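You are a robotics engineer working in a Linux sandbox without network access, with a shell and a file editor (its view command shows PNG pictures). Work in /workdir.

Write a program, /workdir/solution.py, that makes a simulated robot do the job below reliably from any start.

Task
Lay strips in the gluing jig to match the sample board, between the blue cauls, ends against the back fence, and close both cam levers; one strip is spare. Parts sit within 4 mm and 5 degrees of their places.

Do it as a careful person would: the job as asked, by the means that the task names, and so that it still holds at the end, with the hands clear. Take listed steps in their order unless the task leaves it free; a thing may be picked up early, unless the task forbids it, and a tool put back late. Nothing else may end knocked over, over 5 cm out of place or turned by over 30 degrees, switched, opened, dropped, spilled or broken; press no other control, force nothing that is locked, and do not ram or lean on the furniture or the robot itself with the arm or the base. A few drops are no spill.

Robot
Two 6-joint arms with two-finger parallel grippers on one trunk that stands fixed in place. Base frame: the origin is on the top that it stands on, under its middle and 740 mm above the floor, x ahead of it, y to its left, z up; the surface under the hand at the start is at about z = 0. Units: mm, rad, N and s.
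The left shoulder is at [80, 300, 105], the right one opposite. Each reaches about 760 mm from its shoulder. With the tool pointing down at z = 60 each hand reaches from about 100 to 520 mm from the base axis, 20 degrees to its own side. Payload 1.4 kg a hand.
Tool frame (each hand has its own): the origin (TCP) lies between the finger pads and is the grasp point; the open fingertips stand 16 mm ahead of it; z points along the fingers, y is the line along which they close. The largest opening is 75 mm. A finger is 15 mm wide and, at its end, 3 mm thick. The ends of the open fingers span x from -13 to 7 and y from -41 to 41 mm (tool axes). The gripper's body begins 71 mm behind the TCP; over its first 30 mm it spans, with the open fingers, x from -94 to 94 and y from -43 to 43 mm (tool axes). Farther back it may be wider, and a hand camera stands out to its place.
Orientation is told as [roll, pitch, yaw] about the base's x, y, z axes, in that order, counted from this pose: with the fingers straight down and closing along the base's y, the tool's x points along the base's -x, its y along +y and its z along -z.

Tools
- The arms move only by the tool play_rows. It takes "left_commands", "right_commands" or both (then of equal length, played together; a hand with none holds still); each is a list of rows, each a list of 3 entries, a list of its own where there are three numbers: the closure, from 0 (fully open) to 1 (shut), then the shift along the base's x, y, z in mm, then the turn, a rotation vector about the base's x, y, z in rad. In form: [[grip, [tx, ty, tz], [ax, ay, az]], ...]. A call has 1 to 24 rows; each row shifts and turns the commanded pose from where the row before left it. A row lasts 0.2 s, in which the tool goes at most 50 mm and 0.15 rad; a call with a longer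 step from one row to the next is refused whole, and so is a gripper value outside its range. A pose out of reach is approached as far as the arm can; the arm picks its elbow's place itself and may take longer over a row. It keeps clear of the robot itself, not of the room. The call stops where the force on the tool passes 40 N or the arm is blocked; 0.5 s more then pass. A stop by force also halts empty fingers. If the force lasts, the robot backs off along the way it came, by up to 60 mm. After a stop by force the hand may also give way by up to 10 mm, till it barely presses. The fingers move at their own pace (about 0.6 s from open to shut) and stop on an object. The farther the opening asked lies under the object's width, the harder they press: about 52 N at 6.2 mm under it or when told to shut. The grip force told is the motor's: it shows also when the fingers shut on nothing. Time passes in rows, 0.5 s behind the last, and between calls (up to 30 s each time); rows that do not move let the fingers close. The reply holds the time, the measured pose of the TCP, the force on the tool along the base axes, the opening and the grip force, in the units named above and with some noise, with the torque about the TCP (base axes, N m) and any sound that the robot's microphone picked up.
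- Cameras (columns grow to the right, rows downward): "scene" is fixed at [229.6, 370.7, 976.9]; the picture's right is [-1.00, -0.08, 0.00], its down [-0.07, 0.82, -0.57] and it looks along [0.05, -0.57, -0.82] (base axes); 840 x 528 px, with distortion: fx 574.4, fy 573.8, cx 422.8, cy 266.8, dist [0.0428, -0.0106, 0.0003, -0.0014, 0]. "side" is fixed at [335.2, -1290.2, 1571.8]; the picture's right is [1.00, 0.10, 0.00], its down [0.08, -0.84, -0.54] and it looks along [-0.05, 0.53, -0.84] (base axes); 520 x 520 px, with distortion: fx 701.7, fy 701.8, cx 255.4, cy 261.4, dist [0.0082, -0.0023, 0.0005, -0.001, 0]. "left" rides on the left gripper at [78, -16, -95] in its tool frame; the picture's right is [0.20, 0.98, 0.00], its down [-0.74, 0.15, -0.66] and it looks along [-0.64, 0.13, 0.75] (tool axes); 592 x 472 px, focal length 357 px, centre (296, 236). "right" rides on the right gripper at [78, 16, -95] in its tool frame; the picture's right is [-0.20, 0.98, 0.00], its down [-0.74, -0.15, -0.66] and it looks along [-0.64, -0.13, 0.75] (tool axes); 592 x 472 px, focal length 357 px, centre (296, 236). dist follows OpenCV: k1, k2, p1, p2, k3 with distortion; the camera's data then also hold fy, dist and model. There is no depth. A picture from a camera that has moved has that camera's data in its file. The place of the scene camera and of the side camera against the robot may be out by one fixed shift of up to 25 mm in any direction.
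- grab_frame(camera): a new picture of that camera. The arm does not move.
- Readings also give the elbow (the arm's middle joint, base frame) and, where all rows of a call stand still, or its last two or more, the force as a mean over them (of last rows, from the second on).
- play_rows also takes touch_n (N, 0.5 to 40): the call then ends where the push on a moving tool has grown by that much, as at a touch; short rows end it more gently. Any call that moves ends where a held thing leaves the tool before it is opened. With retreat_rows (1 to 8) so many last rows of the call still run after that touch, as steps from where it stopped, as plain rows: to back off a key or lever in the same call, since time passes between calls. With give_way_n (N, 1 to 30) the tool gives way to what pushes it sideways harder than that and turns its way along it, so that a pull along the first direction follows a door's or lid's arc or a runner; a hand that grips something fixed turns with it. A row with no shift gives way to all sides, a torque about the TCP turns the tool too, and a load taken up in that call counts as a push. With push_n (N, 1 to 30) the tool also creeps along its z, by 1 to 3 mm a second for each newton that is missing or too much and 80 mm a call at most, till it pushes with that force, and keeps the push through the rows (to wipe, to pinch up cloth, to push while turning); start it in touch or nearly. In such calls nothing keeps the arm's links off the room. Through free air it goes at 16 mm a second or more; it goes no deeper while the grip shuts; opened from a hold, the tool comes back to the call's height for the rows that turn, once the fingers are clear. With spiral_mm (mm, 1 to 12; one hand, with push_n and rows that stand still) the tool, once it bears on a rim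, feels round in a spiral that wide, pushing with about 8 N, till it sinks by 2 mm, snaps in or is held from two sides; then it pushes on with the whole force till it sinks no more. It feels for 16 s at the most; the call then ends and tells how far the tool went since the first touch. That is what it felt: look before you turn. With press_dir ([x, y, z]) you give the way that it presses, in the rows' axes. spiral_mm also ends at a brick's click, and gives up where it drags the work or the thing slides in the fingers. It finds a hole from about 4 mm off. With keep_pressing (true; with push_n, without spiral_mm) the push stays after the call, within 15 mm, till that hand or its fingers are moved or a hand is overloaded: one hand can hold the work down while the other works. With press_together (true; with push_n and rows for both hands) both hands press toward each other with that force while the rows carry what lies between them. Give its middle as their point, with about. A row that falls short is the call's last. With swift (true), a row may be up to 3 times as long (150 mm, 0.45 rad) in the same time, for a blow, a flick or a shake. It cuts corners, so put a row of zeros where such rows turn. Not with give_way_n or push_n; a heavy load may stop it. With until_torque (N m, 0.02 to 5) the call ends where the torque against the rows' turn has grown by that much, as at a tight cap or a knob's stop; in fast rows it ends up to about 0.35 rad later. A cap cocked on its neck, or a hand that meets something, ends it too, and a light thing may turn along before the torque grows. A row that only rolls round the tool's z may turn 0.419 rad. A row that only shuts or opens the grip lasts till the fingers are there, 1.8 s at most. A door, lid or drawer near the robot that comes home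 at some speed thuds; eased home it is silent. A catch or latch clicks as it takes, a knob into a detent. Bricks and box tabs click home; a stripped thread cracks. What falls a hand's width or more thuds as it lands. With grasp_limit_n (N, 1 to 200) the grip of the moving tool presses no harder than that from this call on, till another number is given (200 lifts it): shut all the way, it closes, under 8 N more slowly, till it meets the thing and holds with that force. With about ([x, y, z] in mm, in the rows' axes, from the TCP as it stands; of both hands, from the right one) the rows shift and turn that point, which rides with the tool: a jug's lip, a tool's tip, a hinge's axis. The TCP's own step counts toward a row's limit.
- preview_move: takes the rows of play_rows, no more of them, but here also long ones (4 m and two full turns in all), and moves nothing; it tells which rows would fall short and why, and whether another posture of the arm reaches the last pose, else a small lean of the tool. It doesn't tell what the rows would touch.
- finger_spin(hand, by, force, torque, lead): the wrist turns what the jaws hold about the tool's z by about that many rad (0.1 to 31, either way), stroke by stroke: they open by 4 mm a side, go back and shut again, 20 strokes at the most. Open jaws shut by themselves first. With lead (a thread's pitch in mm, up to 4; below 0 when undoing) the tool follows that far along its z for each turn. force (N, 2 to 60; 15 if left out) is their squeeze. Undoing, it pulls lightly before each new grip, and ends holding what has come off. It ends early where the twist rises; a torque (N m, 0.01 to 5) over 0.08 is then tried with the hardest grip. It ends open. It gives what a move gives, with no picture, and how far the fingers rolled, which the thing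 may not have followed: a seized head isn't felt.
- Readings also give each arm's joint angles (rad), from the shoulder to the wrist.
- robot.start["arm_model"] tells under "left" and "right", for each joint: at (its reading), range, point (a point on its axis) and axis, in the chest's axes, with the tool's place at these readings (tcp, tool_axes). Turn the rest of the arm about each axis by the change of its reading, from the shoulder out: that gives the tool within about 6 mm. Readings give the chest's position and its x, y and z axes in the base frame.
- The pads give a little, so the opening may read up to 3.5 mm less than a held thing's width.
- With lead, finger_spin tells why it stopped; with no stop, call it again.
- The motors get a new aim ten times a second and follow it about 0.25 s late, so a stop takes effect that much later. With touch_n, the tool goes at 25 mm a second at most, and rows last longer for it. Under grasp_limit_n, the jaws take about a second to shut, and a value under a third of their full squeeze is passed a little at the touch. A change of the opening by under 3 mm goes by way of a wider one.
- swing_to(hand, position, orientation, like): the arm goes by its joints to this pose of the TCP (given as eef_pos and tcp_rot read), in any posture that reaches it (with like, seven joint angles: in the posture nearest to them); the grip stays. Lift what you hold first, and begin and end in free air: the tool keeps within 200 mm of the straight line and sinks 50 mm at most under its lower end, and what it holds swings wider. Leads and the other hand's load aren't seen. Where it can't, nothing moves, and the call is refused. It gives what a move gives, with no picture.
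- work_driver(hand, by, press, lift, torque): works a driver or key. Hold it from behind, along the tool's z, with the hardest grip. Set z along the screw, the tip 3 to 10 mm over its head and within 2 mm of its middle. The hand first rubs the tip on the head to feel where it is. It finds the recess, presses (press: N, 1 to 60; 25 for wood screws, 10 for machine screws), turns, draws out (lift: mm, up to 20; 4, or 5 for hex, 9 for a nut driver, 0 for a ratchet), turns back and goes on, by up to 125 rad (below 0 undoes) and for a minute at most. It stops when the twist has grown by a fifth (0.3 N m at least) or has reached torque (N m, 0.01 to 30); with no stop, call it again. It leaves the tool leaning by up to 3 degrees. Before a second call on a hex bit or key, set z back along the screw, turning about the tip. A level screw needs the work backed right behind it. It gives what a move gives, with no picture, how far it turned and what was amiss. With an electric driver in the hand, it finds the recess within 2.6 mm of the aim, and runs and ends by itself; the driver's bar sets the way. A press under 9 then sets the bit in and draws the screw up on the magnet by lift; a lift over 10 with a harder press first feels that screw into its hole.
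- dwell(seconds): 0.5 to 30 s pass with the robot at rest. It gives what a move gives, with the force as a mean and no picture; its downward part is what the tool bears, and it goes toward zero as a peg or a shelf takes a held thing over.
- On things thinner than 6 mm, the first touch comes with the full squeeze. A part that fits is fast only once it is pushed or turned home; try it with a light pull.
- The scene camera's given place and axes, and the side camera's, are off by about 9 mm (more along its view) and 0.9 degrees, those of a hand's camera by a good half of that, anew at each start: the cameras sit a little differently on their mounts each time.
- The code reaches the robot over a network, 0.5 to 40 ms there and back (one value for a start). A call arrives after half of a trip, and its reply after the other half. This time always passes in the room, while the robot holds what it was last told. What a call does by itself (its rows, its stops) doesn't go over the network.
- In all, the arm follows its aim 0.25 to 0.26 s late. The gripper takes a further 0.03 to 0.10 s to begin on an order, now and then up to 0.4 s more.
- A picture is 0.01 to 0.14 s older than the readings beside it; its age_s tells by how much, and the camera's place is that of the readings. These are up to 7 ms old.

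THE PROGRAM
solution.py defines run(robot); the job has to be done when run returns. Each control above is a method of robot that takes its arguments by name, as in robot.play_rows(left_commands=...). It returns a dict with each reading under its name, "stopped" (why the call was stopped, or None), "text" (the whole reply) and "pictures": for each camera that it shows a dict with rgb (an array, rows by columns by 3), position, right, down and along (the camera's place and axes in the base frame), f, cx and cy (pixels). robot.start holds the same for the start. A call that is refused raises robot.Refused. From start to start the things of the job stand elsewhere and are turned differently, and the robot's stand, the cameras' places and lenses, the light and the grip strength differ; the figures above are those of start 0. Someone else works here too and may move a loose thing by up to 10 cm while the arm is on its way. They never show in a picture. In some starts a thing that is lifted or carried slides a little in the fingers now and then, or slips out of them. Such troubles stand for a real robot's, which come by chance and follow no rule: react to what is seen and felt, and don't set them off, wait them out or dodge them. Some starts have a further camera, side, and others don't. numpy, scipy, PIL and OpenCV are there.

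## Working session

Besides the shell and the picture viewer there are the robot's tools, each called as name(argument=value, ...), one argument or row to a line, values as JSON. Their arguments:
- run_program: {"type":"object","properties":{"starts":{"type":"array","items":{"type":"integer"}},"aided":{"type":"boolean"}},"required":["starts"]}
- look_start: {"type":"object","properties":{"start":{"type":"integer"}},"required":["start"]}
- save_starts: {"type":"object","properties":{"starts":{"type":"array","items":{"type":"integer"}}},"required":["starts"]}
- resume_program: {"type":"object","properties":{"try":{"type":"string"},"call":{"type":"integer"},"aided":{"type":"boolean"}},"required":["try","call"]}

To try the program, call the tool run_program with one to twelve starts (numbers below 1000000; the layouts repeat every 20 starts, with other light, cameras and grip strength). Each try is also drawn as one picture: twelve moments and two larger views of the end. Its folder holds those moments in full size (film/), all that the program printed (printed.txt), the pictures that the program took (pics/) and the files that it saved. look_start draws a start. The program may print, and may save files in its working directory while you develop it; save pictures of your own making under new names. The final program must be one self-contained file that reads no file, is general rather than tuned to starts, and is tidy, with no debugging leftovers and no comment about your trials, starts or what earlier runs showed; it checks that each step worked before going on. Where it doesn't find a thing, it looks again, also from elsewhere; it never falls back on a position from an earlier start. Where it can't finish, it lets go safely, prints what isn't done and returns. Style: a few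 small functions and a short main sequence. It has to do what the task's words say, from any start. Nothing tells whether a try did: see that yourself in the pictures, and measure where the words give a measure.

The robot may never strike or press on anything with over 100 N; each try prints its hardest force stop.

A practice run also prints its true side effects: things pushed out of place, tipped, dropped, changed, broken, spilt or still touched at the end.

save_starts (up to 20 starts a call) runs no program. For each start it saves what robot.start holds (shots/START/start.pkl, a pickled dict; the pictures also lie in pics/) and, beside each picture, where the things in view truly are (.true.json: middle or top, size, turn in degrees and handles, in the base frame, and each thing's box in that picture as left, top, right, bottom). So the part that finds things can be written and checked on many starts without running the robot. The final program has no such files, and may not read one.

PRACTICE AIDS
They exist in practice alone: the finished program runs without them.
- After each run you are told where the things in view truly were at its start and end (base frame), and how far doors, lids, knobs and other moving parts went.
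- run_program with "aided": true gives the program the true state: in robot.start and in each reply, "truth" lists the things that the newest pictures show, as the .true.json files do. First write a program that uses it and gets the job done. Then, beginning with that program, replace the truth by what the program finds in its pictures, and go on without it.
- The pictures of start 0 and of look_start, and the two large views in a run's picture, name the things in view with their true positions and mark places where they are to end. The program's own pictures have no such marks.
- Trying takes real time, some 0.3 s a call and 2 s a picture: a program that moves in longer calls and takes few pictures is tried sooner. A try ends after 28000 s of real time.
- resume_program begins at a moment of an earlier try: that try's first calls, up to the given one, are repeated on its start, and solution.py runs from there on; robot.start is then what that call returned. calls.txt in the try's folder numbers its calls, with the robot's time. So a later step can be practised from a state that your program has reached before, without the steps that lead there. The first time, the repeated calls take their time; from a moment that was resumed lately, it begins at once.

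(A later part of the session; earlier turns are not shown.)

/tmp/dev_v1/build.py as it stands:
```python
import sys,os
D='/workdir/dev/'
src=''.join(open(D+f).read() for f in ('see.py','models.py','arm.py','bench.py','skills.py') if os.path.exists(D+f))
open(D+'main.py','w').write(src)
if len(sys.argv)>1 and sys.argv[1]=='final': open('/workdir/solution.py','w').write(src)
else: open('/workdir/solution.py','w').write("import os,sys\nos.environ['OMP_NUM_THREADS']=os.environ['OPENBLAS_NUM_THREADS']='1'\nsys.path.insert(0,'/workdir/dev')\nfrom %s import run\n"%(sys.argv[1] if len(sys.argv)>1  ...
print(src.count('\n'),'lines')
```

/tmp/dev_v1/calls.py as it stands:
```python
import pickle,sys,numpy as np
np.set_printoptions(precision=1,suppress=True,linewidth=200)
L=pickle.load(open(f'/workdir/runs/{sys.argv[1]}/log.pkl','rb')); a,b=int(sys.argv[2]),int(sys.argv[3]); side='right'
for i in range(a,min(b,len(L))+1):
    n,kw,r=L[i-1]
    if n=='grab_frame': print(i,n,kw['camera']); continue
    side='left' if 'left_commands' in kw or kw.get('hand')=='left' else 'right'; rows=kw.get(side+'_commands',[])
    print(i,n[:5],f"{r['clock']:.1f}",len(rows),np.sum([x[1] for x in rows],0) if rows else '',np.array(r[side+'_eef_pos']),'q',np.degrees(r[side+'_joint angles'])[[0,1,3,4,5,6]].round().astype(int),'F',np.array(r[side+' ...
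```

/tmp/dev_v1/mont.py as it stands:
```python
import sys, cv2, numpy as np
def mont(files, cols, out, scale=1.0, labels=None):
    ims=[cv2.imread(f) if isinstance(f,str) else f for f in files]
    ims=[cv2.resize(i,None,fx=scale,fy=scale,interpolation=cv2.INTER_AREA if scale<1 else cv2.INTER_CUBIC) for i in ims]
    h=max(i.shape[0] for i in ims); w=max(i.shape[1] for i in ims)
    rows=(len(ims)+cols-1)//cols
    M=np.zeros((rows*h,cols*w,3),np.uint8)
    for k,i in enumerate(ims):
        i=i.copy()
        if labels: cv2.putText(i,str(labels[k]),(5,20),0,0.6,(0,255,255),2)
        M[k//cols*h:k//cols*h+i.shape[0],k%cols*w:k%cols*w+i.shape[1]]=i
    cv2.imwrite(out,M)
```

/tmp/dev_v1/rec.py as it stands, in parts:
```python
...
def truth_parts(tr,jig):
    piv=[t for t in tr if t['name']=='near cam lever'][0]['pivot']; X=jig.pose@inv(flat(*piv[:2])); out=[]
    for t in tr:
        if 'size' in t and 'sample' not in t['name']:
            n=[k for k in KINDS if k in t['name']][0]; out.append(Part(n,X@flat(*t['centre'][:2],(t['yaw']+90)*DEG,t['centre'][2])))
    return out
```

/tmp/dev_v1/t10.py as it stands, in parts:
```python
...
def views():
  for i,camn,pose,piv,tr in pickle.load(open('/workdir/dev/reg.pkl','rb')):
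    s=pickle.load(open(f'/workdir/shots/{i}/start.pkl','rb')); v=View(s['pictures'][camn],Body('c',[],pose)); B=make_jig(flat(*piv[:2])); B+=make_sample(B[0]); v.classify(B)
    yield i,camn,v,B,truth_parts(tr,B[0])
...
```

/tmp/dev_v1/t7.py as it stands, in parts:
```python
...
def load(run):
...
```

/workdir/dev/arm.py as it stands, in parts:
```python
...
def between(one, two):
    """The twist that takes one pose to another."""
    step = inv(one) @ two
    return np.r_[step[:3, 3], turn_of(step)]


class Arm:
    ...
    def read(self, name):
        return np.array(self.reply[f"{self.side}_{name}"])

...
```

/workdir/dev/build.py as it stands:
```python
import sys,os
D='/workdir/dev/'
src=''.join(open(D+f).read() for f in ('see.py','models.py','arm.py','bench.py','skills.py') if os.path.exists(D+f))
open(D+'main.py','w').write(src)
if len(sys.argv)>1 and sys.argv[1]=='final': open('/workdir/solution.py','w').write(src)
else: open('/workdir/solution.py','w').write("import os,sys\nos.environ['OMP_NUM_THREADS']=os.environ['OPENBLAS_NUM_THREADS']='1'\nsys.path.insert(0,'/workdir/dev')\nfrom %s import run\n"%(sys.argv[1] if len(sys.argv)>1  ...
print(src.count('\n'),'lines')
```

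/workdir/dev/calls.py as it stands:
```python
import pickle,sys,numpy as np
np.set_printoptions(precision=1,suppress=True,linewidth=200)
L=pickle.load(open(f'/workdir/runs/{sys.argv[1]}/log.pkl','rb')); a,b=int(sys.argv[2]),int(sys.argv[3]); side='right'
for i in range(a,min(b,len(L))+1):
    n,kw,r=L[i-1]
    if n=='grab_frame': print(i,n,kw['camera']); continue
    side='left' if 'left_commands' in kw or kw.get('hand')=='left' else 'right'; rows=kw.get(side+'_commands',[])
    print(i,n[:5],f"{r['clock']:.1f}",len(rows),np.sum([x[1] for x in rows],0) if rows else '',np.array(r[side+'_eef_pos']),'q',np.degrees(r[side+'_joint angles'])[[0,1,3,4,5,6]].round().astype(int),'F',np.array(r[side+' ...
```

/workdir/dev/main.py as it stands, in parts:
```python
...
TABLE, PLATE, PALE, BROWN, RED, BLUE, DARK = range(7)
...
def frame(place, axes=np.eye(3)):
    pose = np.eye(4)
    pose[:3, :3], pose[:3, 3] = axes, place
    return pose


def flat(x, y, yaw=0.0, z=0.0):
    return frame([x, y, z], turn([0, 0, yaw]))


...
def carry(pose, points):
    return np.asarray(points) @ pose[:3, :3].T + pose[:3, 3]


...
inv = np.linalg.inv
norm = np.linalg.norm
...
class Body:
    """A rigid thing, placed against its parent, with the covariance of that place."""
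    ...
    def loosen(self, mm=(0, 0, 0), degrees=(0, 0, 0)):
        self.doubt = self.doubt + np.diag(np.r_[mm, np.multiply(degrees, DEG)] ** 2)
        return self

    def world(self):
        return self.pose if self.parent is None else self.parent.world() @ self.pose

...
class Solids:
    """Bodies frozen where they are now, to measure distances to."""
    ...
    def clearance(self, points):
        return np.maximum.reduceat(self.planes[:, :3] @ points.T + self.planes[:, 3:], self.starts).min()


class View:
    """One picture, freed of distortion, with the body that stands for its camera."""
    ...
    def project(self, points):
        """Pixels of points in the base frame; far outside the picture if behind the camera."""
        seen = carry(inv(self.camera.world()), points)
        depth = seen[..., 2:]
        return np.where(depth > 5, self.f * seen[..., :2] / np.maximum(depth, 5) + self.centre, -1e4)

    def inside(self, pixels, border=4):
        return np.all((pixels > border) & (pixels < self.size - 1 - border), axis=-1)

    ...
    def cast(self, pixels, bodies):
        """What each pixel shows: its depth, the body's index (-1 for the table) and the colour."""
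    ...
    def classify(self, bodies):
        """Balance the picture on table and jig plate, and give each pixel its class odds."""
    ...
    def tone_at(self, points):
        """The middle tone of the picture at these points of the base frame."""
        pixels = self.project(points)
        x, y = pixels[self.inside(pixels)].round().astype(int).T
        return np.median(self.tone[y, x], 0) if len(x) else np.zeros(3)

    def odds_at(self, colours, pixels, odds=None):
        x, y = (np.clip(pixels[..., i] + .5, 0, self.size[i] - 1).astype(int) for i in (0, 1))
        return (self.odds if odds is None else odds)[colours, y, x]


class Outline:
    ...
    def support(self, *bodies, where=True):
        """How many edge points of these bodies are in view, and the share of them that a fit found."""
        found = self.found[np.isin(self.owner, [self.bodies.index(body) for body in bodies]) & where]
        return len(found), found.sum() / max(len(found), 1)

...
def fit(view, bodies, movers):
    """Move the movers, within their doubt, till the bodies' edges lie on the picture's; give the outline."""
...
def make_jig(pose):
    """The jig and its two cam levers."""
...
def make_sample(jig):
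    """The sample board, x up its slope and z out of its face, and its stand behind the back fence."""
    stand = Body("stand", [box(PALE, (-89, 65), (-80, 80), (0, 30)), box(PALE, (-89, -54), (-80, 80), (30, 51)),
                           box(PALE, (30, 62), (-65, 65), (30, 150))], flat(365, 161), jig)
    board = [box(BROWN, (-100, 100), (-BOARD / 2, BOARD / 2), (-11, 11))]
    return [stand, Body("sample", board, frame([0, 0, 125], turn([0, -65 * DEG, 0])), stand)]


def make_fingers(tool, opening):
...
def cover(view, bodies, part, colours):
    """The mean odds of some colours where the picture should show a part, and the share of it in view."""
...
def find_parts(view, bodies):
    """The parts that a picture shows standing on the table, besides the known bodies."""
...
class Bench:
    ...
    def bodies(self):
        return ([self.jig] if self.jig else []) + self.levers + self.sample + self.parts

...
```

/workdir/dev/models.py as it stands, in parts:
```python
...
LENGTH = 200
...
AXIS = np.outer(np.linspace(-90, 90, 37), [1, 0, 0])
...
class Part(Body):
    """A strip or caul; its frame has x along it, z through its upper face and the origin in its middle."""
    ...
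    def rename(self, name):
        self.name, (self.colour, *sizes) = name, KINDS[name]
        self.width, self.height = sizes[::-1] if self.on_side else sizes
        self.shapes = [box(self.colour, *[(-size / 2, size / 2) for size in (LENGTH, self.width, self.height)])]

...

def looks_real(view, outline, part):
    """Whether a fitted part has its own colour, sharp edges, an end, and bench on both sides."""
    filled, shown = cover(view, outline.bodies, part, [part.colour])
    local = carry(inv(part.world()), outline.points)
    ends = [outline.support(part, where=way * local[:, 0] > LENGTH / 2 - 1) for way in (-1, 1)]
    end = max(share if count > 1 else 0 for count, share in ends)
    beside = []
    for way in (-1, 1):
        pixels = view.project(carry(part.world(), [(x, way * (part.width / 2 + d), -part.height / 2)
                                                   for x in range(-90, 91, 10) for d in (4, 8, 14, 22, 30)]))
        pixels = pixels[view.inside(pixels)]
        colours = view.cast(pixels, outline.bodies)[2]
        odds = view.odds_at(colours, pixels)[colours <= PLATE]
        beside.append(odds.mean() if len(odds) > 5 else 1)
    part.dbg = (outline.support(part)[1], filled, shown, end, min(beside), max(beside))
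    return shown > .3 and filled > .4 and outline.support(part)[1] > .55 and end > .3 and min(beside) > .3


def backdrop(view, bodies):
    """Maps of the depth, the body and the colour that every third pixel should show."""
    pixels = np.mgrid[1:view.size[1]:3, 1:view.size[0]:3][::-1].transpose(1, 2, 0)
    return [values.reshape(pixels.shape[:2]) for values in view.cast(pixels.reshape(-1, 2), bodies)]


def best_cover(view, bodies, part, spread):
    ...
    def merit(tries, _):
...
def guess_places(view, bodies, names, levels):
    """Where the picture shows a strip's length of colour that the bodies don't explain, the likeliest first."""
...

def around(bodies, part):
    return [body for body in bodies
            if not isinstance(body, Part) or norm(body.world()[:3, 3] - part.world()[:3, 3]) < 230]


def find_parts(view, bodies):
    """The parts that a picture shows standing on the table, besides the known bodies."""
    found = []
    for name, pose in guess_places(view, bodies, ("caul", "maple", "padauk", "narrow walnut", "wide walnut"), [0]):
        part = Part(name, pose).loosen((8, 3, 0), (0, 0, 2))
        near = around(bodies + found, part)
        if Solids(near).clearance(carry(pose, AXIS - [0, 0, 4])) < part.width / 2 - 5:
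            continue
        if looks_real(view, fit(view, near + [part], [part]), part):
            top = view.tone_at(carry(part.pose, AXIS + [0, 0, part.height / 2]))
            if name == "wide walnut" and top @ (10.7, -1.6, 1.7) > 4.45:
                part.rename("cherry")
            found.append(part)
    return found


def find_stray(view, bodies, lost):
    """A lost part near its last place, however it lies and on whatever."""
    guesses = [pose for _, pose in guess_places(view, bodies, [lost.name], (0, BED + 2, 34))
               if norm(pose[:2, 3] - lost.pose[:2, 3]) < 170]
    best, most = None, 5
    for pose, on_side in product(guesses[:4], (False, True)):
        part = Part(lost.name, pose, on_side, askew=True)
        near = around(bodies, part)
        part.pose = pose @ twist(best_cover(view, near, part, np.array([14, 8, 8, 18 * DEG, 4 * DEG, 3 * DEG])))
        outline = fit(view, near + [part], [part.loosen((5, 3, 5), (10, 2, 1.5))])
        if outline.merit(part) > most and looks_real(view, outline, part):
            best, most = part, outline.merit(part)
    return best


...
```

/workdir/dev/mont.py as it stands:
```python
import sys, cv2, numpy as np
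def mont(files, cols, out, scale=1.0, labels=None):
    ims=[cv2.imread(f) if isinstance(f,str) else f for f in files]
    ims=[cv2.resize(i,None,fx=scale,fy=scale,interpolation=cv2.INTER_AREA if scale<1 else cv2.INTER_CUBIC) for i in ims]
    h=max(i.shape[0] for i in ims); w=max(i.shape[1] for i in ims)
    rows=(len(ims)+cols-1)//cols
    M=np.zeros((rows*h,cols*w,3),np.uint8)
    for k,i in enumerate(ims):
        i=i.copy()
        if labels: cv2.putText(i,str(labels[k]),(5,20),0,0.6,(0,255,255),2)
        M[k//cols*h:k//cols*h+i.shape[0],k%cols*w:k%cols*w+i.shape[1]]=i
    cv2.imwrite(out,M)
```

View /workdir/view/a.png

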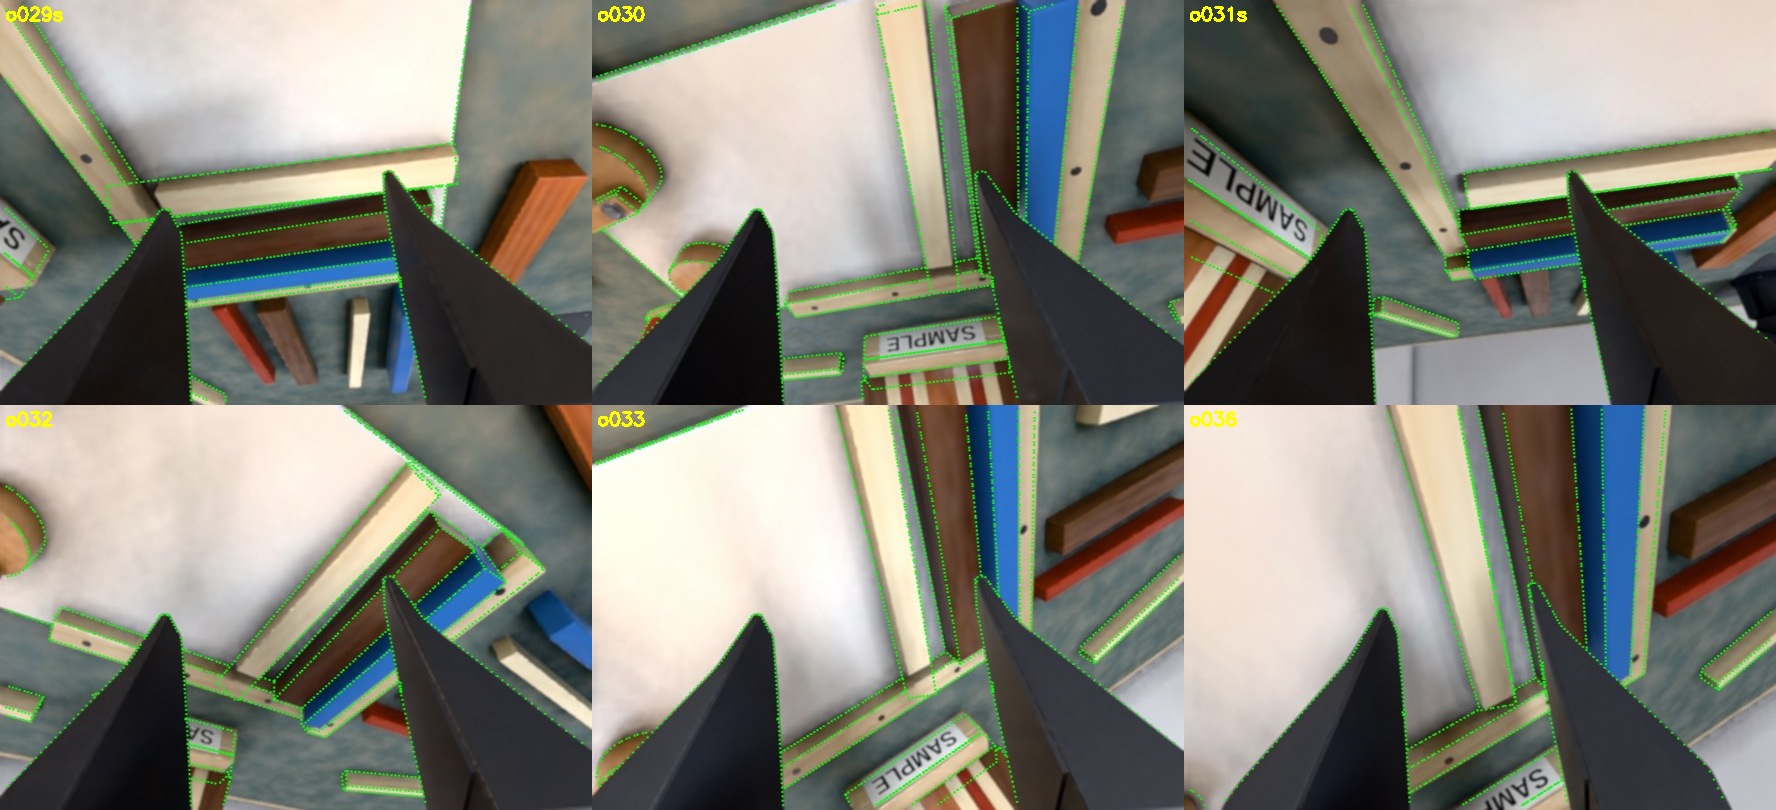

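```bash
cd /workdir; ls runs/018_start2/pics | sed -n 8,16p; cat runs/018_start2/pics/$(ls runs/018_start2/pics | sed -n 15p) | head -c 600; echo; du -sh runs; df -h /workdir | tail -1; cat dev/t12.py; grep -h GRASP runs/018*/log.txt | sed 's/.*j3 [0-9]* //' | python3 -c "
import sys,re,numpy as np,collections
D=collections.defaultdict(list)
for l in sys.stdin:
    n,r=l.split(' cover '); v=eval(r[:r.index(']')+1]); D[n].append(v+[float(r.split()[-1])])
for n,v in D.items(): v=np.array(v); print(n,len(v),v.min(0).round(2),v.max(0).round(2))"
```

```text
000_side.png
003_scene.json
003_scene.png
008_right.json
008_right.png
010_right.json
010_right.png
011_right.json
011_right.png
{"position": [214.9, -128.6, 218.0], "right": [0.2046, 0.9787, 0.018], "down": [0.6806, -0.1555, 0.7159], "along": [0.7035, -0.1342, -0.6979], "f": 357.2, "cx": 296.0, "cy": 236.0, "age_s": 0.041}
712M	runs
/dev/vda        252G  2.3G   79G   3% /
from t10 import *
from mont import mont
ims=[];lab=[]
for i,camn,v,B,P in views():
    g=np.mgrid[110:-110:-1,115:-115:-1].transpose(1,2,0)
    px=v.project(carry(B[-1].world(),np.dstack([g,np.full(g.shape[:2],11)]))).astype(np.float32)
    im=cv2.remap(v.rgb,px,None,cv2.INTER_LINEAR)[...,::-1].astype(np.uint8).copy()
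    for y in np.cumsum([0,30,16,16,16,34,16,16,16,30]): cv2.line(im,(int(y+20),100),(int(y+20),112),(0,255,0),1)
    names=read_sample(v,B[-1]); ims.append(im); lab.append(f'{i}{camn[:2]} {v.misfit:.1f}')
mont(ims,8,'/workdir/view/a.png',.8,lab)
caul 10 [0.   0.   0.   0.   0.   0.99 0.74] [0.   0.   0.   0.   0.   1.   0.88]
wide walnut 8 [0.   0.   0.   0.77 0.02 0.   0.71] [0.   0.   0.08 0.97 0.13 0.   0.88]
maple 27 [0.   0.01 0.49 0.05 0.02 0.   0.43] [0.04 0.39 0.89 0.2  0.08 0.   0.88]
padauk 8 [0.   0.   0.   0.   0.98 0.   0.79] [0.   0.   0.   0.01 0.99 0.   0.87]
cherry 4 [0.   0.   0.   0.73 0.17 0.   0.79] [0.   0.   0.   0.8  0.24 0.   0.86]
```

```bash
cd /workdir/dev; cat > mkviews.py <<'E'
import os; os.environ['OMP_NUM_THREADS']='1'
from rec import *
import json,glob,sys
from PIL import Image
out=[]
for d in sorted(glob.glob('/workdir/runs/018_start*')):
    L=pickle.load(open(d+'/log.pkl','rb')); piv=None; last=None; k=0
    for i,(n,kw,r) in enumerate(L):
        for t in r.get('truth') or []:
            if t['name']=='near cam lever': piv=t['pivot']
        if n!='grab_frame': last=r; continue
        cam=kw['camera']
        if cam in('scene','side') or piv is None or last is None or last[cam+'_width']<74: continue
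        f=f'{d}/pics/{i+1:03}_{cam}'
        pic=json.load(open(f+'.json')); pic['rgb']=np.array(Image.open(f+'.png'))[:405,:,:3]
        axes=Rotation.from_matrix(np.transpose([pic[k] for k in('right','down','along')])).as_matrix()
        c=Body('c',[],frame(pic['position'],axes)); v=View(pic,c); B=make_jig(flat(*piv[:2])); B+=make_sample(B[0])
        P=truth_parts(r['truth']+[dict(name='near cam lever',pivot=piv)],B[0])
        if not P or any(t.get('tilt',0)>2 for t in r['truth']) or any(t.get('now',0)>1 for t in r['truth']): continue
        s=1 if cam=='right' else -1
        mount=frame([77.5,16.4*s,-95],Rotation.from_matrix(np.transpose([[-.203*s,.979,0],[-.738,-.153*s,-.657],[-.643,-.133*s,.754]])).as_matrix())
        F=make_fingers(Body('t',[],inv(mount),c),75); v.classify(B+P+[F])
        for mm,dg in((9,3),(4,1.5),(2,.7)): c.doubt*=0; o=fit(v,B+P+[F],[c.loosen([mm]*3,[dg]*3)])
        n_,sh=o.support(*B,*P)
        if sh>.6 and n_>150: out.append((f,c.pose,piv,r['truth'],F.world())); k+=1
    print(d,k,flush=True)
pickle.dump(out,open('hviews.pkl','wb'))
E
time python3 mkviews.py
```

```text
Traceback (most recent call last):
  File "/workdir/dev/mkviews.py", line 15, in <module>
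    pic=json.load(open(f+'.json')); pic['rgb']=np.array(Image.open(f+'.png'))[:405,:,:3]
                  ~~~~^^^^^^^^^^^
FileNotFoundError: [Errno 2] No such file or directory: '/workdir/runs/018_start0/pics/009_right.json'

real	0m1.121s
user	0m0.755s
sys	0m0.148s
```

```bash
cd /workdir/dev; python3 calls.py 018_start0 1 14 | cut -c1-60; ls ../runs/018_start0/pics | grep png | head -12; head -14 ../runs/018_start0/calls.txt | cut -c1-80
```

```text
1 swing 0.9 0  [397.  293.4 115.3] q [ 1 25 76 79 89  1] F [
2 swing 1.6 0  [ 187.  -631.1  117. ] q [-63  23  79  78  91
3 grab_frame scene
4 play_ 6.0 10 [-178.7  120.1   60.7] [225.4 415.9 178.6] q 
5 play_ 9.8 15 [104.3 339.2  14.2] [ 292.1 -292.5  130.5] q 
6 play_ 11.3 4 [0. 0. 0.] [ 292.1 -292.2  130.4] q [  1  -4 
7 grab_frame right
8 play_ 13.1 4 [0. 0. 0.] [ 292.  -292.3  130.3] q [  1  -4 
9 grab_frame right
10 grab_frame right
11 grab_frame scene
12 play_ 26.8 13 [-20.6 263.5 -11. ] [271.8 -28.9 122.4] q [
13 grab_frame right
14 play_ 29.9 3 [  8.4  39.2 -44.3] [277.5   1.8  78.5] q [ 
000_left.png
000_right.png
000_scene.png
000_side.png
003_scene.png
008_right.png
010_right.png
011_right.png
012_scene.png
015_right.png
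017_right.png
023_right.png
1 0.9 s swing_to
2 1.6 s swing_to
3 1.7 s grab_frame
4 6.0 s play_rows
5 9.8 s play_rows
6 11.3 s play_rows
7 11.3 s grab_frame
8 13.1 s play_rows
9 13.1 s grab_frame
10 13.3 s grab_frame
11 14.0 s grab_frame
12 26.8 s play_rows
13 26.9 s grab_frame
14 29.9 s play_rows
```

```bash
cd /workdir/dev; python3 - <<'E'
s=open('mkviews.py').read()
s=s.replace("piv=None; last=None; k=0","piv=None; last=None; k=0; files=iter(sorted(f[:-4] for f in glob.glob(d+'/pics/*.png') if '/000_' not in f))")
s=s.replace("        cam=kw['camera']\n","        cam=kw['camera']; f=next(files); assert f.endswith(cam)\n").replace("        f=f'{d}/pics/{i+1:03}_{cam}'\n","")
open('mkviews.py','w').write(s)
E
time python3 mkviews.py
```

```text
/workdir/runs/018_start0 5
/workdir/runs/018_start16 3
/workdir/runs/018_start2 8
/workdir/runs/018_start3 7
/workdir/runs/018_start6 5
/workdir/runs/018_start8 3
real	0m47.747s
user	0m47.035s
sys	0m0.490s
```

```bash
cd /workdir/dev; cat > t14.py <<'E'
from t10 import *
import json,sys
from PIL import Image
def hviews():
    for f,pose,piv,tr,F in pickle.load(open('hviews.pkl','rb')):
        pic=json.load(open(f+'.json')); pic['rgb']=np.array(Image.open(f+'.png'))[:405,:,:3]
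        v=View(pic,Body('c',[],pose)); B=make_jig(flat(*piv[:2])); B+=make_sample(B[0]); P=truth_parts(tr+[dict(name='near cam lever',pivot=piv)],B[0])
        fi=make_fingers(None,75); fi.pose=F; B+=[fi]+[p for p in P if p.pose[2,3]>21]; v.classify(B)
        yield f[-24:],'hand',v,B,[p for p in P if p.pose[2,3]<21]
if __name__=='__main__':
  tot=Counter()
  for i,camn,v,B,P in (views() if sys.argv[1]=='f' else hviews()):
    t=time.process_time(); F=find_parts(v,B); t=time.process_time()-t; msg=[]; used=[]
    for p in P:
        cov,sh=cover(v,B+P,p,[p.colour])
        m=[q for q in F if np.all(abs(between(p.pose,q.pose)[:2])<[60,12])]; used+=m
        if m:
            tot['hit']+=1; e=between(p.pose,m[0].pose)[:2]
            if m[0].name!=p.name: tot['wrong']+=1; msg.append(f'{p.name}!={m[0].name}')
            if abs(e[0])>15 or abs(e[1])>5: tot['off']+=1; msg.append(f'{p.name} off {e.round()}')
        elif cov>.55 and sh>.5: tot['miss']+=1; msg.append(f'miss {p.name}({cov:.2f},{sh:.2f})')
    for q in F:
        if q not in used: tot['false']+=1; msg.append(f'FALSE {q.name} {q.pose[:2,3].round()}')
    tot['t']+=t
    if msg: print(i,camn,*msg,sep=' | ',flush=True)
  print(tot)
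E
(python3 t14.py f > /tmp/f.txt & python3 t14.py h > /tmp/h.txt; wait); cat /tmp/f.txt /tmp/h.txt
```

```text
0 | scene | miss padauk(0.99,1.00) | maple off [-42.   1.]
0 | side | miss padauk(0.99,1.00) | miss maple(0.58,1.00) | miss caul(1.00,1.00)
1 | scene | miss wide walnut(0.92,0.84) | miss narrow walnut(0.95,1.00)
1 | side | miss wide walnut(0.66,1.00) | miss narrow walnut(0.62,1.00)
2 | scene | miss caul(1.00,1.00) | miss padauk(0.56,1.00) | miss padauk(0.99,1.00) | miss wide walnut(0.88,1.00)
2 | side | miss caul(0.61,1.00)
3 | scene | miss padauk(0.99,1.00) | miss narrow walnut(0.98,1.00)
3 | side | miss padauk(0.98,1.00) | miss narrow walnut(0.95,1.00)
4 | scene | miss cherry(0.94,1.00) | narrow walnut!=wide walnut | narrow walnut off [ 1. -7.]
4 | side | miss padauk(0.99,1.00) | miss maple(0.77,1.00) | miss caul(0.99,1.00) | miss narrow walnut(0.95,0.89)
5 | side | miss maple(0.61,1.00)
6 | scene | miss caul(0.99,1.00) | miss padauk(0.64,1.00) | miss cherry(0.77,1.00) | miss caul(0.76,1.00) | miss narrow walnut(0.79,1.00)
7 | scene | miss padauk(0.98,1.00) | miss maple(0.68,1.00) | miss maple(0.70,1.00) | miss wide walnut(0.72,1.00) | miss caul(0.99,0.92) | miss narrow walnut(0.95,0.88)
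7 | side | miss padauk(0.99,1.00)
8 | scene | miss padauk(0.99,1.00) | miss cherry(0.68,1.00) | miss wide walnut(0.74,0.99) | miss caul(0.99,1.00)
8 | side | miss maple(0.80,1.00) | miss padauk(0.71,1.00) | miss wide walnut(0.59,1.00) | miss caul(0.99,0.96)
9 | scene | miss maple(0.59,1.00)
9 | side | caul off [-38.  -0.] | caul off [-38.  -0.]
10 | scene | miss caul(0.65,1.00) | miss padauk(0.79,0.96) | miss wide walnut(0.70,1.00)
10 | side | miss caul(0.95,1.00) | miss padauk(0.81,0.95) | miss wide walnut(0.61,1.00)
11 | scene | miss padauk(0.99,1.00) | maple off [-31.  -0.] | miss narrow walnut(0.72,1.00)
11 | side | miss wide walnut(0.96,1.00) | miss maple(0.78,1.00) | miss padauk(0.99,1.00) | miss maple(0.81,1.00) | miss narrow walnut(0.93,0.96)
12 | scene | miss wide walnut(0.88,1.00) | miss padauk(0.99,1.00) | maple off [19. -0.] | miss narrow walnut(0.88,1.00)
12 | side | miss wide walnut(0.67,1.00) | miss maple(0.56,0.95) | miss padauk(0.61,1.00) | maple off [-47.  -1.] | miss caul(0.82,1.00) | maple off [-47.  -1.]
13 | scene | miss padauk(0.98,1.00) | miss maple(0.67,1.00) | miss padauk(0.78,1.00) | miss maple(0.74,1.00) | miss wide walnut(0.72,1.00) | miss caul(0.99,1.00) | miss narrow walnut(0.78,0.91) | FALSE maple [568. -29.]
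13 | side | miss padauk(0.96,1.00) | miss padauk(0.96,0.96) | miss wide walnut(0.94,0.99) | miss narrow walnut(0.77,1.00)
14 | scene | miss maple(0.61,1.00)
14 | side | caul off [-39.   0.] | miss padauk(0.64,0.91) | caul off [-39.   0.]
15 | scene | caul off [25.  1.] | miss padauk(0.69,1.00) | miss wide walnut(0.91,1.00)
15 | side | miss wide walnut(0.61,1.00) | miss maple(0.67,1.00) | miss padauk(0.83,1.00) | miss wide walnut(0.61,1.00)
16 | scene | miss wide walnut(0.55,1.00) | miss padauk(0.56,1.00) | miss maple(0.86,0.84) | miss cherry(0.68,1.00) | miss caul(0.69,1.00)
16 | side | miss padauk(0.97,1.00) | maple off [-43.  -0.] | maple off [-43.  -0.]
17 | side | miss padauk(0.63,1.00) | miss maple(0.73,1.00) | miss caul(0.76,1.00) | narrow walnut off [40. -0.] | narrow walnut off [40. -0.]
18 | scene | miss caul(0.74,1.00) | miss wide walnut(0.93,1.00) | miss maple(0.61,1.00) | miss padauk(0.97,1.00) | miss narrow walnut(0.96,1.00)
19 | scene | wide walnut!=narrow walnut
19 | side | miss padauk(0.58,1.00) | miss cherry(0.63,1.00) | narrow walnut off [40. -0.] | narrow walnut off [40. -0.]
Counter({'hit': 447, 't': 191.139419638, 'miss': 99, 'off': 17, 'wrong': 2, 'false': 1})
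18_start0/pics/015_right | hand | miss cherry(0.89,0.53) | miss padauk(0.99,0.64) | miss wide walnut(0.98,0.65)
18_start16/pics/015_left | hand | miss maple(0.86,0.81) | miss cherry(0.91,0.71)
18_start16/pics/233_left | hand | miss padauk(0.77,0.53) | miss narrow walnut(0.67,0.81)
18_start2/pics/016_right | hand | miss narrow walnut(0.86,0.67)
18_start2/pics/031_right | hand | miss padauk(0.95,1.00)
18_start2/pics/038_right | hand | miss padauk(0.98,0.61) | miss maple(0.63,0.59) | narrow walnut!=wide walnut | narrow walnut off [0. 7.]
18_start2/pics/055_right | hand | miss padauk(0.98,0.59)
18_start2/pics/057_right | hand | miss padauk(0.98,0.58) | miss maple(0.56,0.51) | miss narrow walnut(0.83,0.77)
18_start2/pics/099_right | hand | miss padauk(0.74,0.76) | miss narrow walnut(0.67,0.62)
18_start3/pics/060_right | hand | miss padauk(0.77,0.66) | miss narrow walnut(0.94,0.53)
18_start3/pics/145_right | hand | miss padauk(0.99,0.57)
018_start3/pics/190_left | hand | miss caul(0.99,0.74) | miss padauk(0.96,0.78) | miss wide walnut(0.59,0.64)
018_start3/pics/191_left | hand | miss caul(0.99,0.74) | miss padauk(0.95,0.78) | miss wide walnut(0.60,0.64)
018_start3/pics/246_left | hand | cherry!=wide walnut
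018_start6/pics/232_left | hand | miss cherry(0.75,0.97)
018_start6/pics/393_left | hand | miss wide walnut(0.88,0.82)
018_start6/pics/468_left | hand | miss narrow walnut(0.78,0.71)
18_start8/pics/018_right | hand | miss cherry(0.92,0.68) | miss padauk(0.96,0.66) | miss wide walnut(0.85,0.79)
Counter({'t': 76.62616277600002, 'hit': 34, 'miss': 32, 'wrong': 2, 'off': 1})
```

```bash
cd /workdir/dev; python3 - <<'E'
s=open('models.py').read()
a=s.index('def looks_real'); b=s.index('def backdrop')
s=s[:a]+'''def looks_real(view, outline, part):
    """Whether a fitted part shows its own colour, sharp edges and an end."""
    filled, shown = cover(view, outline.bodies, part, [part.colour])
    local = carry(inv(part.world()), outline.points)
    ends = [outline.support(part, where=way * local[:, 0] > LENGTH / 2 - 1) for way in (-1, 1)]
    end = max(share if count > 1 else 0 for count, share in ends)
    part.dbg = (outline.support(part)[1], filled, shown, end)
    return shown > .3 and filled > .4 and outline.support(part)[1] > .55 and end > .3


def stands_free(view, bodies, part):
    """Whether the table shows beside a part, as it doesn't beside a piece of the room."""
    beside = []
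    for way in (-1, 1):
        pixels = view.project(carry(part.world(), [(x, way * (part.width / 2 + d), -part.height / 2)
                                                   for x in range(-90, 91, 10) for d in (4, 8, 14, 22, 30)]))
        pixels = pixels[view.inside(pixels)]
        pixels = pixels[view.cast(pixels, bodies)[2] == TABLE]
        beside.append(view.odds_at(TABLE, pixels).mean() if len(pixels) > 5 else 1)
    part.dbg += (min(beside), max(beside))
    return True


'''+s[b:]
a=s.index('def find_parts'); b=s.index('def find_stray')
s=s[:a]+'''def find_parts(view, bodies):
    """The parts that a picture shows standing on the table, besides the known bodies."""
    found = []
    for name, pose in guess_places(view, bodies, ("caul", "maple", "padauk", "narrow walnut", "wide walnut"), [0]):
        near, rivals = around(bodies + found, pose), []
        if Solids(near).clearance(carry(pose, AXIS * .8 - [0, 0, 4])) < 4:
            continue
        for other in ("narrow walnut", "wide walnut") if "walnut" in name else [name]:
            part = Part(other, pose).loosen((12, 4, 0), (0, 0, 2))
            outline = fit(view, near + [part], [part])
            rivals += [(outline.merit(part), part)] if looks_real(view, outline, part) else []
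        if rivals:
            part = max(rivals, key=lambda rival: rival[0])[1]
            top = view.tone_at(carry(part.pose, AXIS + [0, 0, part.height / 2]))
            part.top = top
            if part.name == "wide walnut" and top @ (10.7, -1.6, 1.7) > 4.45:
                part.rename("cherry")
            found.append(part)
    return [part for part in found if stands_free(view, bodies + found, part)]


'''+s[b:]
s=s.replace('''def around(bodies, part):
    return [body for body in bodies
            if not isinstance(body, Part) or norm(body.world()[:3, 3] - part.world()[:3, 3]) < 230]''','''def around(bodies, pose):
    return [body for body in bodies if not isinstance(body, Part) or norm(body.world()[:3, 3] - pose[:3, 3]) < 230]''')
open('models.py','w').write(s)
s=open('t14.py').read()
s=s.replace("tot['hit']+=1;","tot['hit']+=1; G.append(m[0].dbg); TP.append((p.name,camn,m[0].top));").replace("{q.pose[:2,3].round()}'","{q.pose[:2,3].round()} {np.round(q.dbg,2)}'").replace("  tot=Counter()","  tot=Counter(); G=[]; TP=[]")
s+="  print(np.percentile(G,[0,1,3,10,50],axis=0)); pickle.dump(TP,open('/tmp/tp'+sys.argv[1],'wb'))\n"
open('t14.py','w').write(s)
E
python3 build.py; (python3 t14.py f > /tmp/f.txt & python3 t14.py h > /tmp/h.txt; wait); cat /tmp/f.txt /tmp/h.txt | sed 's/narrow walnut/nw/g; s/wide walnut/ww/g'
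```

```text
1524 lines
0 | scene | miss maple(0.64,1.00) | FALSE maple [774. 144.] [0.66 0.65 1.   0.57 0.03 0.78]
1 | scene | FALSE maple [205. 395.] [0.64 0.85 0.54 0.79 0.   0.84]
2 | scene | caul off [-32.   0.] | miss padauk(0.56,1.00) | FALSE maple [-60. 284.] [0.65 0.69 1.   0.54 0.15 0.66]
2 | side | miss caul(0.61,1.00)
3 | side | FALSE maple [-59. 306.] [0.65 0.67 1.   0.67 0.04 0.89] | FALSE maple [774. 263.] [0.58 0.62 0.97 0.44 0.1  0.7 ]
4 | scene | FALSE maple [775. 211.] [0.74 0.72 1.   0.44 0.08 0.69]
5 | side | miss maple(0.61,1.00) | FALSE maple [ -62. -247.] [0.64 0.9  1.   0.64 0.   0.8 ]
6 | scene | miss padauk(0.64,1.00) | caul off [55. -0.] | miss nw(0.79,1.00) | FALSE maple [ 379. -399.] [0.63 0.84 0.97 0.61 0.   0.86] | FALSE maple [-69. 766.] [0.71 0.84 1.   0.61 0.03 0.73]
7 | scene | maple off [-41.  -0.] | caul off [-19.   1.] | nw off [-19.   0.] | FALSE maple [456. 394.] [0.57 0.68 1.   0.65 0.07 0.42]
8 | scene | miss cherry(0.68,1.00) | miss ww(0.74,0.99) | FALSE maple [674. 216.] [0.61 0.68 0.99 0.5  0.03 0.68]
8 | side | maple off [-17.  -0.] | miss ww(0.59,1.00) | maple off [-17.  -0.] | FALSE ww [291. -49.] [0.71 0.71 0.9  0.36 0.61 0.63]
9 | scene | maple off [-21.  -0.] | FALSE maple [ 775. -579.] [0.6  0.58 1.   0.77 0.08 0.73] | FALSE maple [773. 255.] [0.67 0.58 0.98 0.4  0.08 0.72]
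9 | side | miss caul(0.80,1.00) | ww off [-55.   1.] | ww off [-55.   1.] | FALSE maple [340.  64.] [0.55 0.41 0.94 0.39 0.64 0.65]
10 | scene | caul off [-34.  -1.] | padauk off [22.  1.] | FALSE maple [ -62. -116.] [0.68 0.82 1.   0.34 0.08 0.72] | FALSE maple [-62. 144.] [0.72 0.63 1.   0.48 0.08 0.32]
10 | side | miss padauk(0.81,0.95) | miss ww(0.61,1.00) | FALSE ww [379.  22.] [0.67 0.8  0.72 0.48 0.42 0.44] | FALSE maple [ 252. -901.] [0.71 0.85 0.72 0.38 0.72 1.  ]
11 | scene | maple off [-31.  -0.] | FALSE nw [ 725. -225.] [0.61 0.76 0.92 0.35 0.02 0.78]
12 | side | miss maple(0.56,0.95) | miss padauk(0.61,1.00) | maple off [-55.  -1.] | maple off [-55.  -1.]
13 | scene | miss maple(0.67,1.00) | padauk off [-33.   0.] | FALSE maple [513. 398.] [0.69 0.9  1.   0.32 0.02 0.75] | FALSE maple [568. -29.] [0.63 0.54 1.   0.69 0.84 0.86]
14 | scene | miss maple(0.61,1.00) | FALSE maple [109. -95.] [0.57 0.52 1.   0.4  0.34 0.73]
14 | side | caul off [-39.   1.] | miss padauk(0.64,0.91) | caul off [-39.   1.] | FALSE nw [722. 288.] [0.62 0.61 0.96 0.43 0.08 0.6 ]
15 | scene | padauk off [16. -1.]
15 | side | miss ww(0.61,1.00) | miss ww(0.61,1.00)
16 | scene | miss ww(0.55,1.00) | miss padauk(0.56,1.00) | miss cherry(0.68,1.00) | miss caul(0.69,1.00) | FALSE maple [-63. 280.] [0.6  0.83 1.   0.48 0.01 0.87]
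16 | side | miss maple(0.79,0.75) | FALSE nw [773. 330.] [0.61 0.64 0.79 0.39 0.   0.7 ]
17 | side | miss padauk(0.63,1.00) | caul off [49. -0.] | nw off [40.  0.] | caul off [49. -0.] | nw off [40.  0.] | FALSE maple [-63. 784.] [0.65 0.82 1.   0.48 0.03 0.83]
18 | scene | miss caul(0.74,1.00) | FALSE maple [-68. 762.] [0.59 0.8  1.   0.57 0.08 0.7 ]
19 | side | miss padauk(0.58,1.00) | miss cherry(0.63,1.00) | nw off [41. -0.] | nw off [41. -0.] | FALSE maple [-63. 784.] [0.64 0.83 1.   0.42 0.03 0.84]
Counter({'hit': 553, 't': 288.2100695279999, 'false': 29, 'miss': 28, 'off': 25})
[[0.55 0.45 0.81 0.3  0.02 0.17]
 [0.58 0.49 0.89 0.34 0.09 0.21]
 [0.61 0.59 0.94 0.47 0.12 0.33]
 [0.67 0.72 1.   0.73 0.23 0.5 ]
 [0.83 0.9  1.   0.88 0.55 0.71]]
18_start0/pics/015_right | hand | miss cherry(0.89,0.53) | miss padauk(0.99,0.64)
18_start16/pics/015_left | hand | miss maple(0.86,0.81) | cherry!=nw | cherry off [-0. -9.]
18_start16/pics/233_left | hand | miss padauk(0.77,0.53) | miss nw(0.67,0.81)
18_start2/pics/016_right | hand | miss nw(0.86,0.67)
18_start2/pics/038_right | hand | miss padauk(0.98,0.61) | maple off [41. -1.] | nw!=ww | nw off [0. 7.]
18_start2/pics/055_right | hand | miss padauk(0.98,0.59) | miss maple(0.61,0.57)
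18_start2/pics/057_right | hand | miss padauk(0.98,0.58) | miss maple(0.56,0.51) | nw!=ww | nw off [0. 7.]
18_start2/pics/099_right | hand | miss padauk(0.74,0.76) | miss nw(0.67,0.62)
18_start3/pics/060_right | hand | miss padauk(0.77,0.66) | miss nw(0.94,0.53)
18_start3/pics/145_right | hand | miss padauk(0.99,0.57)
018_start3/pics/190_left | hand | caul off [45. -0.] | miss padauk(0.96,0.78) | miss ww(0.59,0.64)
018_start3/pics/191_left | hand | caul off [43. -0.] | miss padauk(0.95,0.78) | miss ww(0.60,0.64)
018_start3/pics/246_left | hand | miss caul(0.99,0.59) | cherry!=ww
018_start6/pics/199_left | hand | ww!=nw | ww off [-1.  7.]
018_start6/pics/232_left | hand | miss cherry(0.75,0.97)
018_start6/pics/468_left | hand | miss nw(0.78,0.71)
18_start8/pics/018_right | hand | miss maple(0.83,0.80) | miss cherry(0.92,0.68) | miss padauk(0.96,0.66) | miss ww(0.85,0.79)
Counter({'t': 120.99430548600002, 'hit': 42, 'miss': 27, 'off': 7, 'wrong': 5})
[[0.57 0.48 0.43 0.47 0.02 0.4 ]
 [0.57 0.49 0.45 0.47 0.12 0.42]
 [0.57 0.51 0.49 0.49 0.27 0.49]
 [0.6  0.63 0.67 0.6  0.36 0.67]
 [0.78 0.91 0.95 0.86 0.65 0.79]]
```

```bash
cd /workdir/dev; cat > t15.py <<'E'
from t14 import *
def explained(view, bodies, part):
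    corners = view.project(carry(part.world(), part.shapes[0].corners))
    low, high = np.clip([corners.min(0), corners.max(0)], 0, view.size - 1).astype(int)
    pixels = np.mgrid[low[0]:high[0]:2, low[1]:high[1]:2].reshape(2, -1).T
    without, with_it = (view.odds_at(view.cast(pixels, bodies + more)[2], pixels).sum() for more in ([], [part]))
    return with_it - without
R=[]; rng=np.random.default_rng(0)
for i,camn,v,B,P in (views() if sys.argv[1]=='f' else hviews()):
    for p in P:
        cov,sh=cover(v,B+P,p,[p.colour])
        if p.colour==BROWN and cov>.55 and sh>.4:
            O=around(B+[q for q in P if q is not p],p.pose); row=[]
            for n in('narrow walnut','wide walnut','cherry'):
                q=Part(n,p.pose@flat(*rng.normal(size=2)*[4,2])).loosen((6,5,0),(0,0,1.5)); o=fit(v,O+[q],[q]); row+=[explained(v,O,q),o.support(q)[1]]
            top=v.tone_at(carry(p.pose,AXIS+[0,0,11])); R.append((p.name,camn,i,row,top,norm(p.pose[:3,3]-v.camera.pose[:3,3])))
pickle.dump(R,open('/tmp/id'+sys.argv[1],'wb'))
E
(python3 t15.py f & python3 t15.py h; wait); python3 - <<'E'
import pickle,numpy as np
np.set_printoptions(precision=2,suppress=True,linewidth=170)
N=['narrow walnut','wide walnut','cherry']
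for f in 'fh':
    R=pickle.load(open('/tmp/id'+f,'rb'))
    for nm,sc in (('expl',lambda e,s,t:e),('share',lambda e,s,t:s),('both',lambda e,s,t:e/e.max()+s),('both+tone',lambda e,s,t:e/e.max()+s+np.array([0,0,.15])*np.clip(t@(10.7,-1.6,1.7)-4.45,-1,1)),('2both+tone',lambda e,s,t:2*e/e.max()+s+np.array([0,0,.25])*np.clip(t@(10.7,-1.6,1.7)-4.45,-1,1))):
        C=np.zeros((3,3),int)
        for n,c,i,row,t,d in R: C[N.index(n),np.argmax(sc(np.array(row[::2]),np.array(row[1::2]),t))]+=1
        print(f,nm,C.tolist())
    for n in N: print(n,np.percentile([r[4]@(10.7,-1.6,1.7)-4.45 for r in R if r[0]==n],[0,5,50,95,100]))
E
```

```text
f expl [[29, 3, 2], [7, 31, 24], [0, 2, 25]]
f share [[26, 4, 4], [2, 46, 14], [3, 6, 18]]
f both [[25, 2, 7], [6, 41, 15], [0, 3, 24]]
f both+tone [[25, 3, 6], [6, 47, 9], [0, 3, 24]]
f 2both+tone [[24, 4, 6], [6, 48, 8], [0, 2, 25]]
narrow walnut [-1.58 -1.13 -0.77 -0.21  0.06]
wide walnut [-1.96 -1.53 -1.03 -0.46 -0.04]
cherry [-0.33  0.22  0.77  1.07  1.33]
h expl [[11, 1, 0], [0, 9, 0], [0, 0, 8]]
h share [[11, 0, 1], [0, 9, 0], [0, 0, 8]]
h both [[11, 1, 0], [0, 9, 0], [0, 0, 8]]
h both+tone [[11, 1, 0], [0, 9, 0], [0, 0, 8]]
h 2both+tone [[11, 1, 0], [0, 9, 0], [0, 0, 8]]
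narrow walnut [-3.39 -3.12 -1.64 -0.53 -0.5 ]
wide walnut [-2.17 -2.16 -1.07 -0.88 -0.84]
cherry [-0.2   0.13  0.96  1.18  1.25]<stdin>:6: RuntimeWarning: divide by zero encountered in divide
<stdin>:6: RuntimeWarning: invalid value encountered in divide
```

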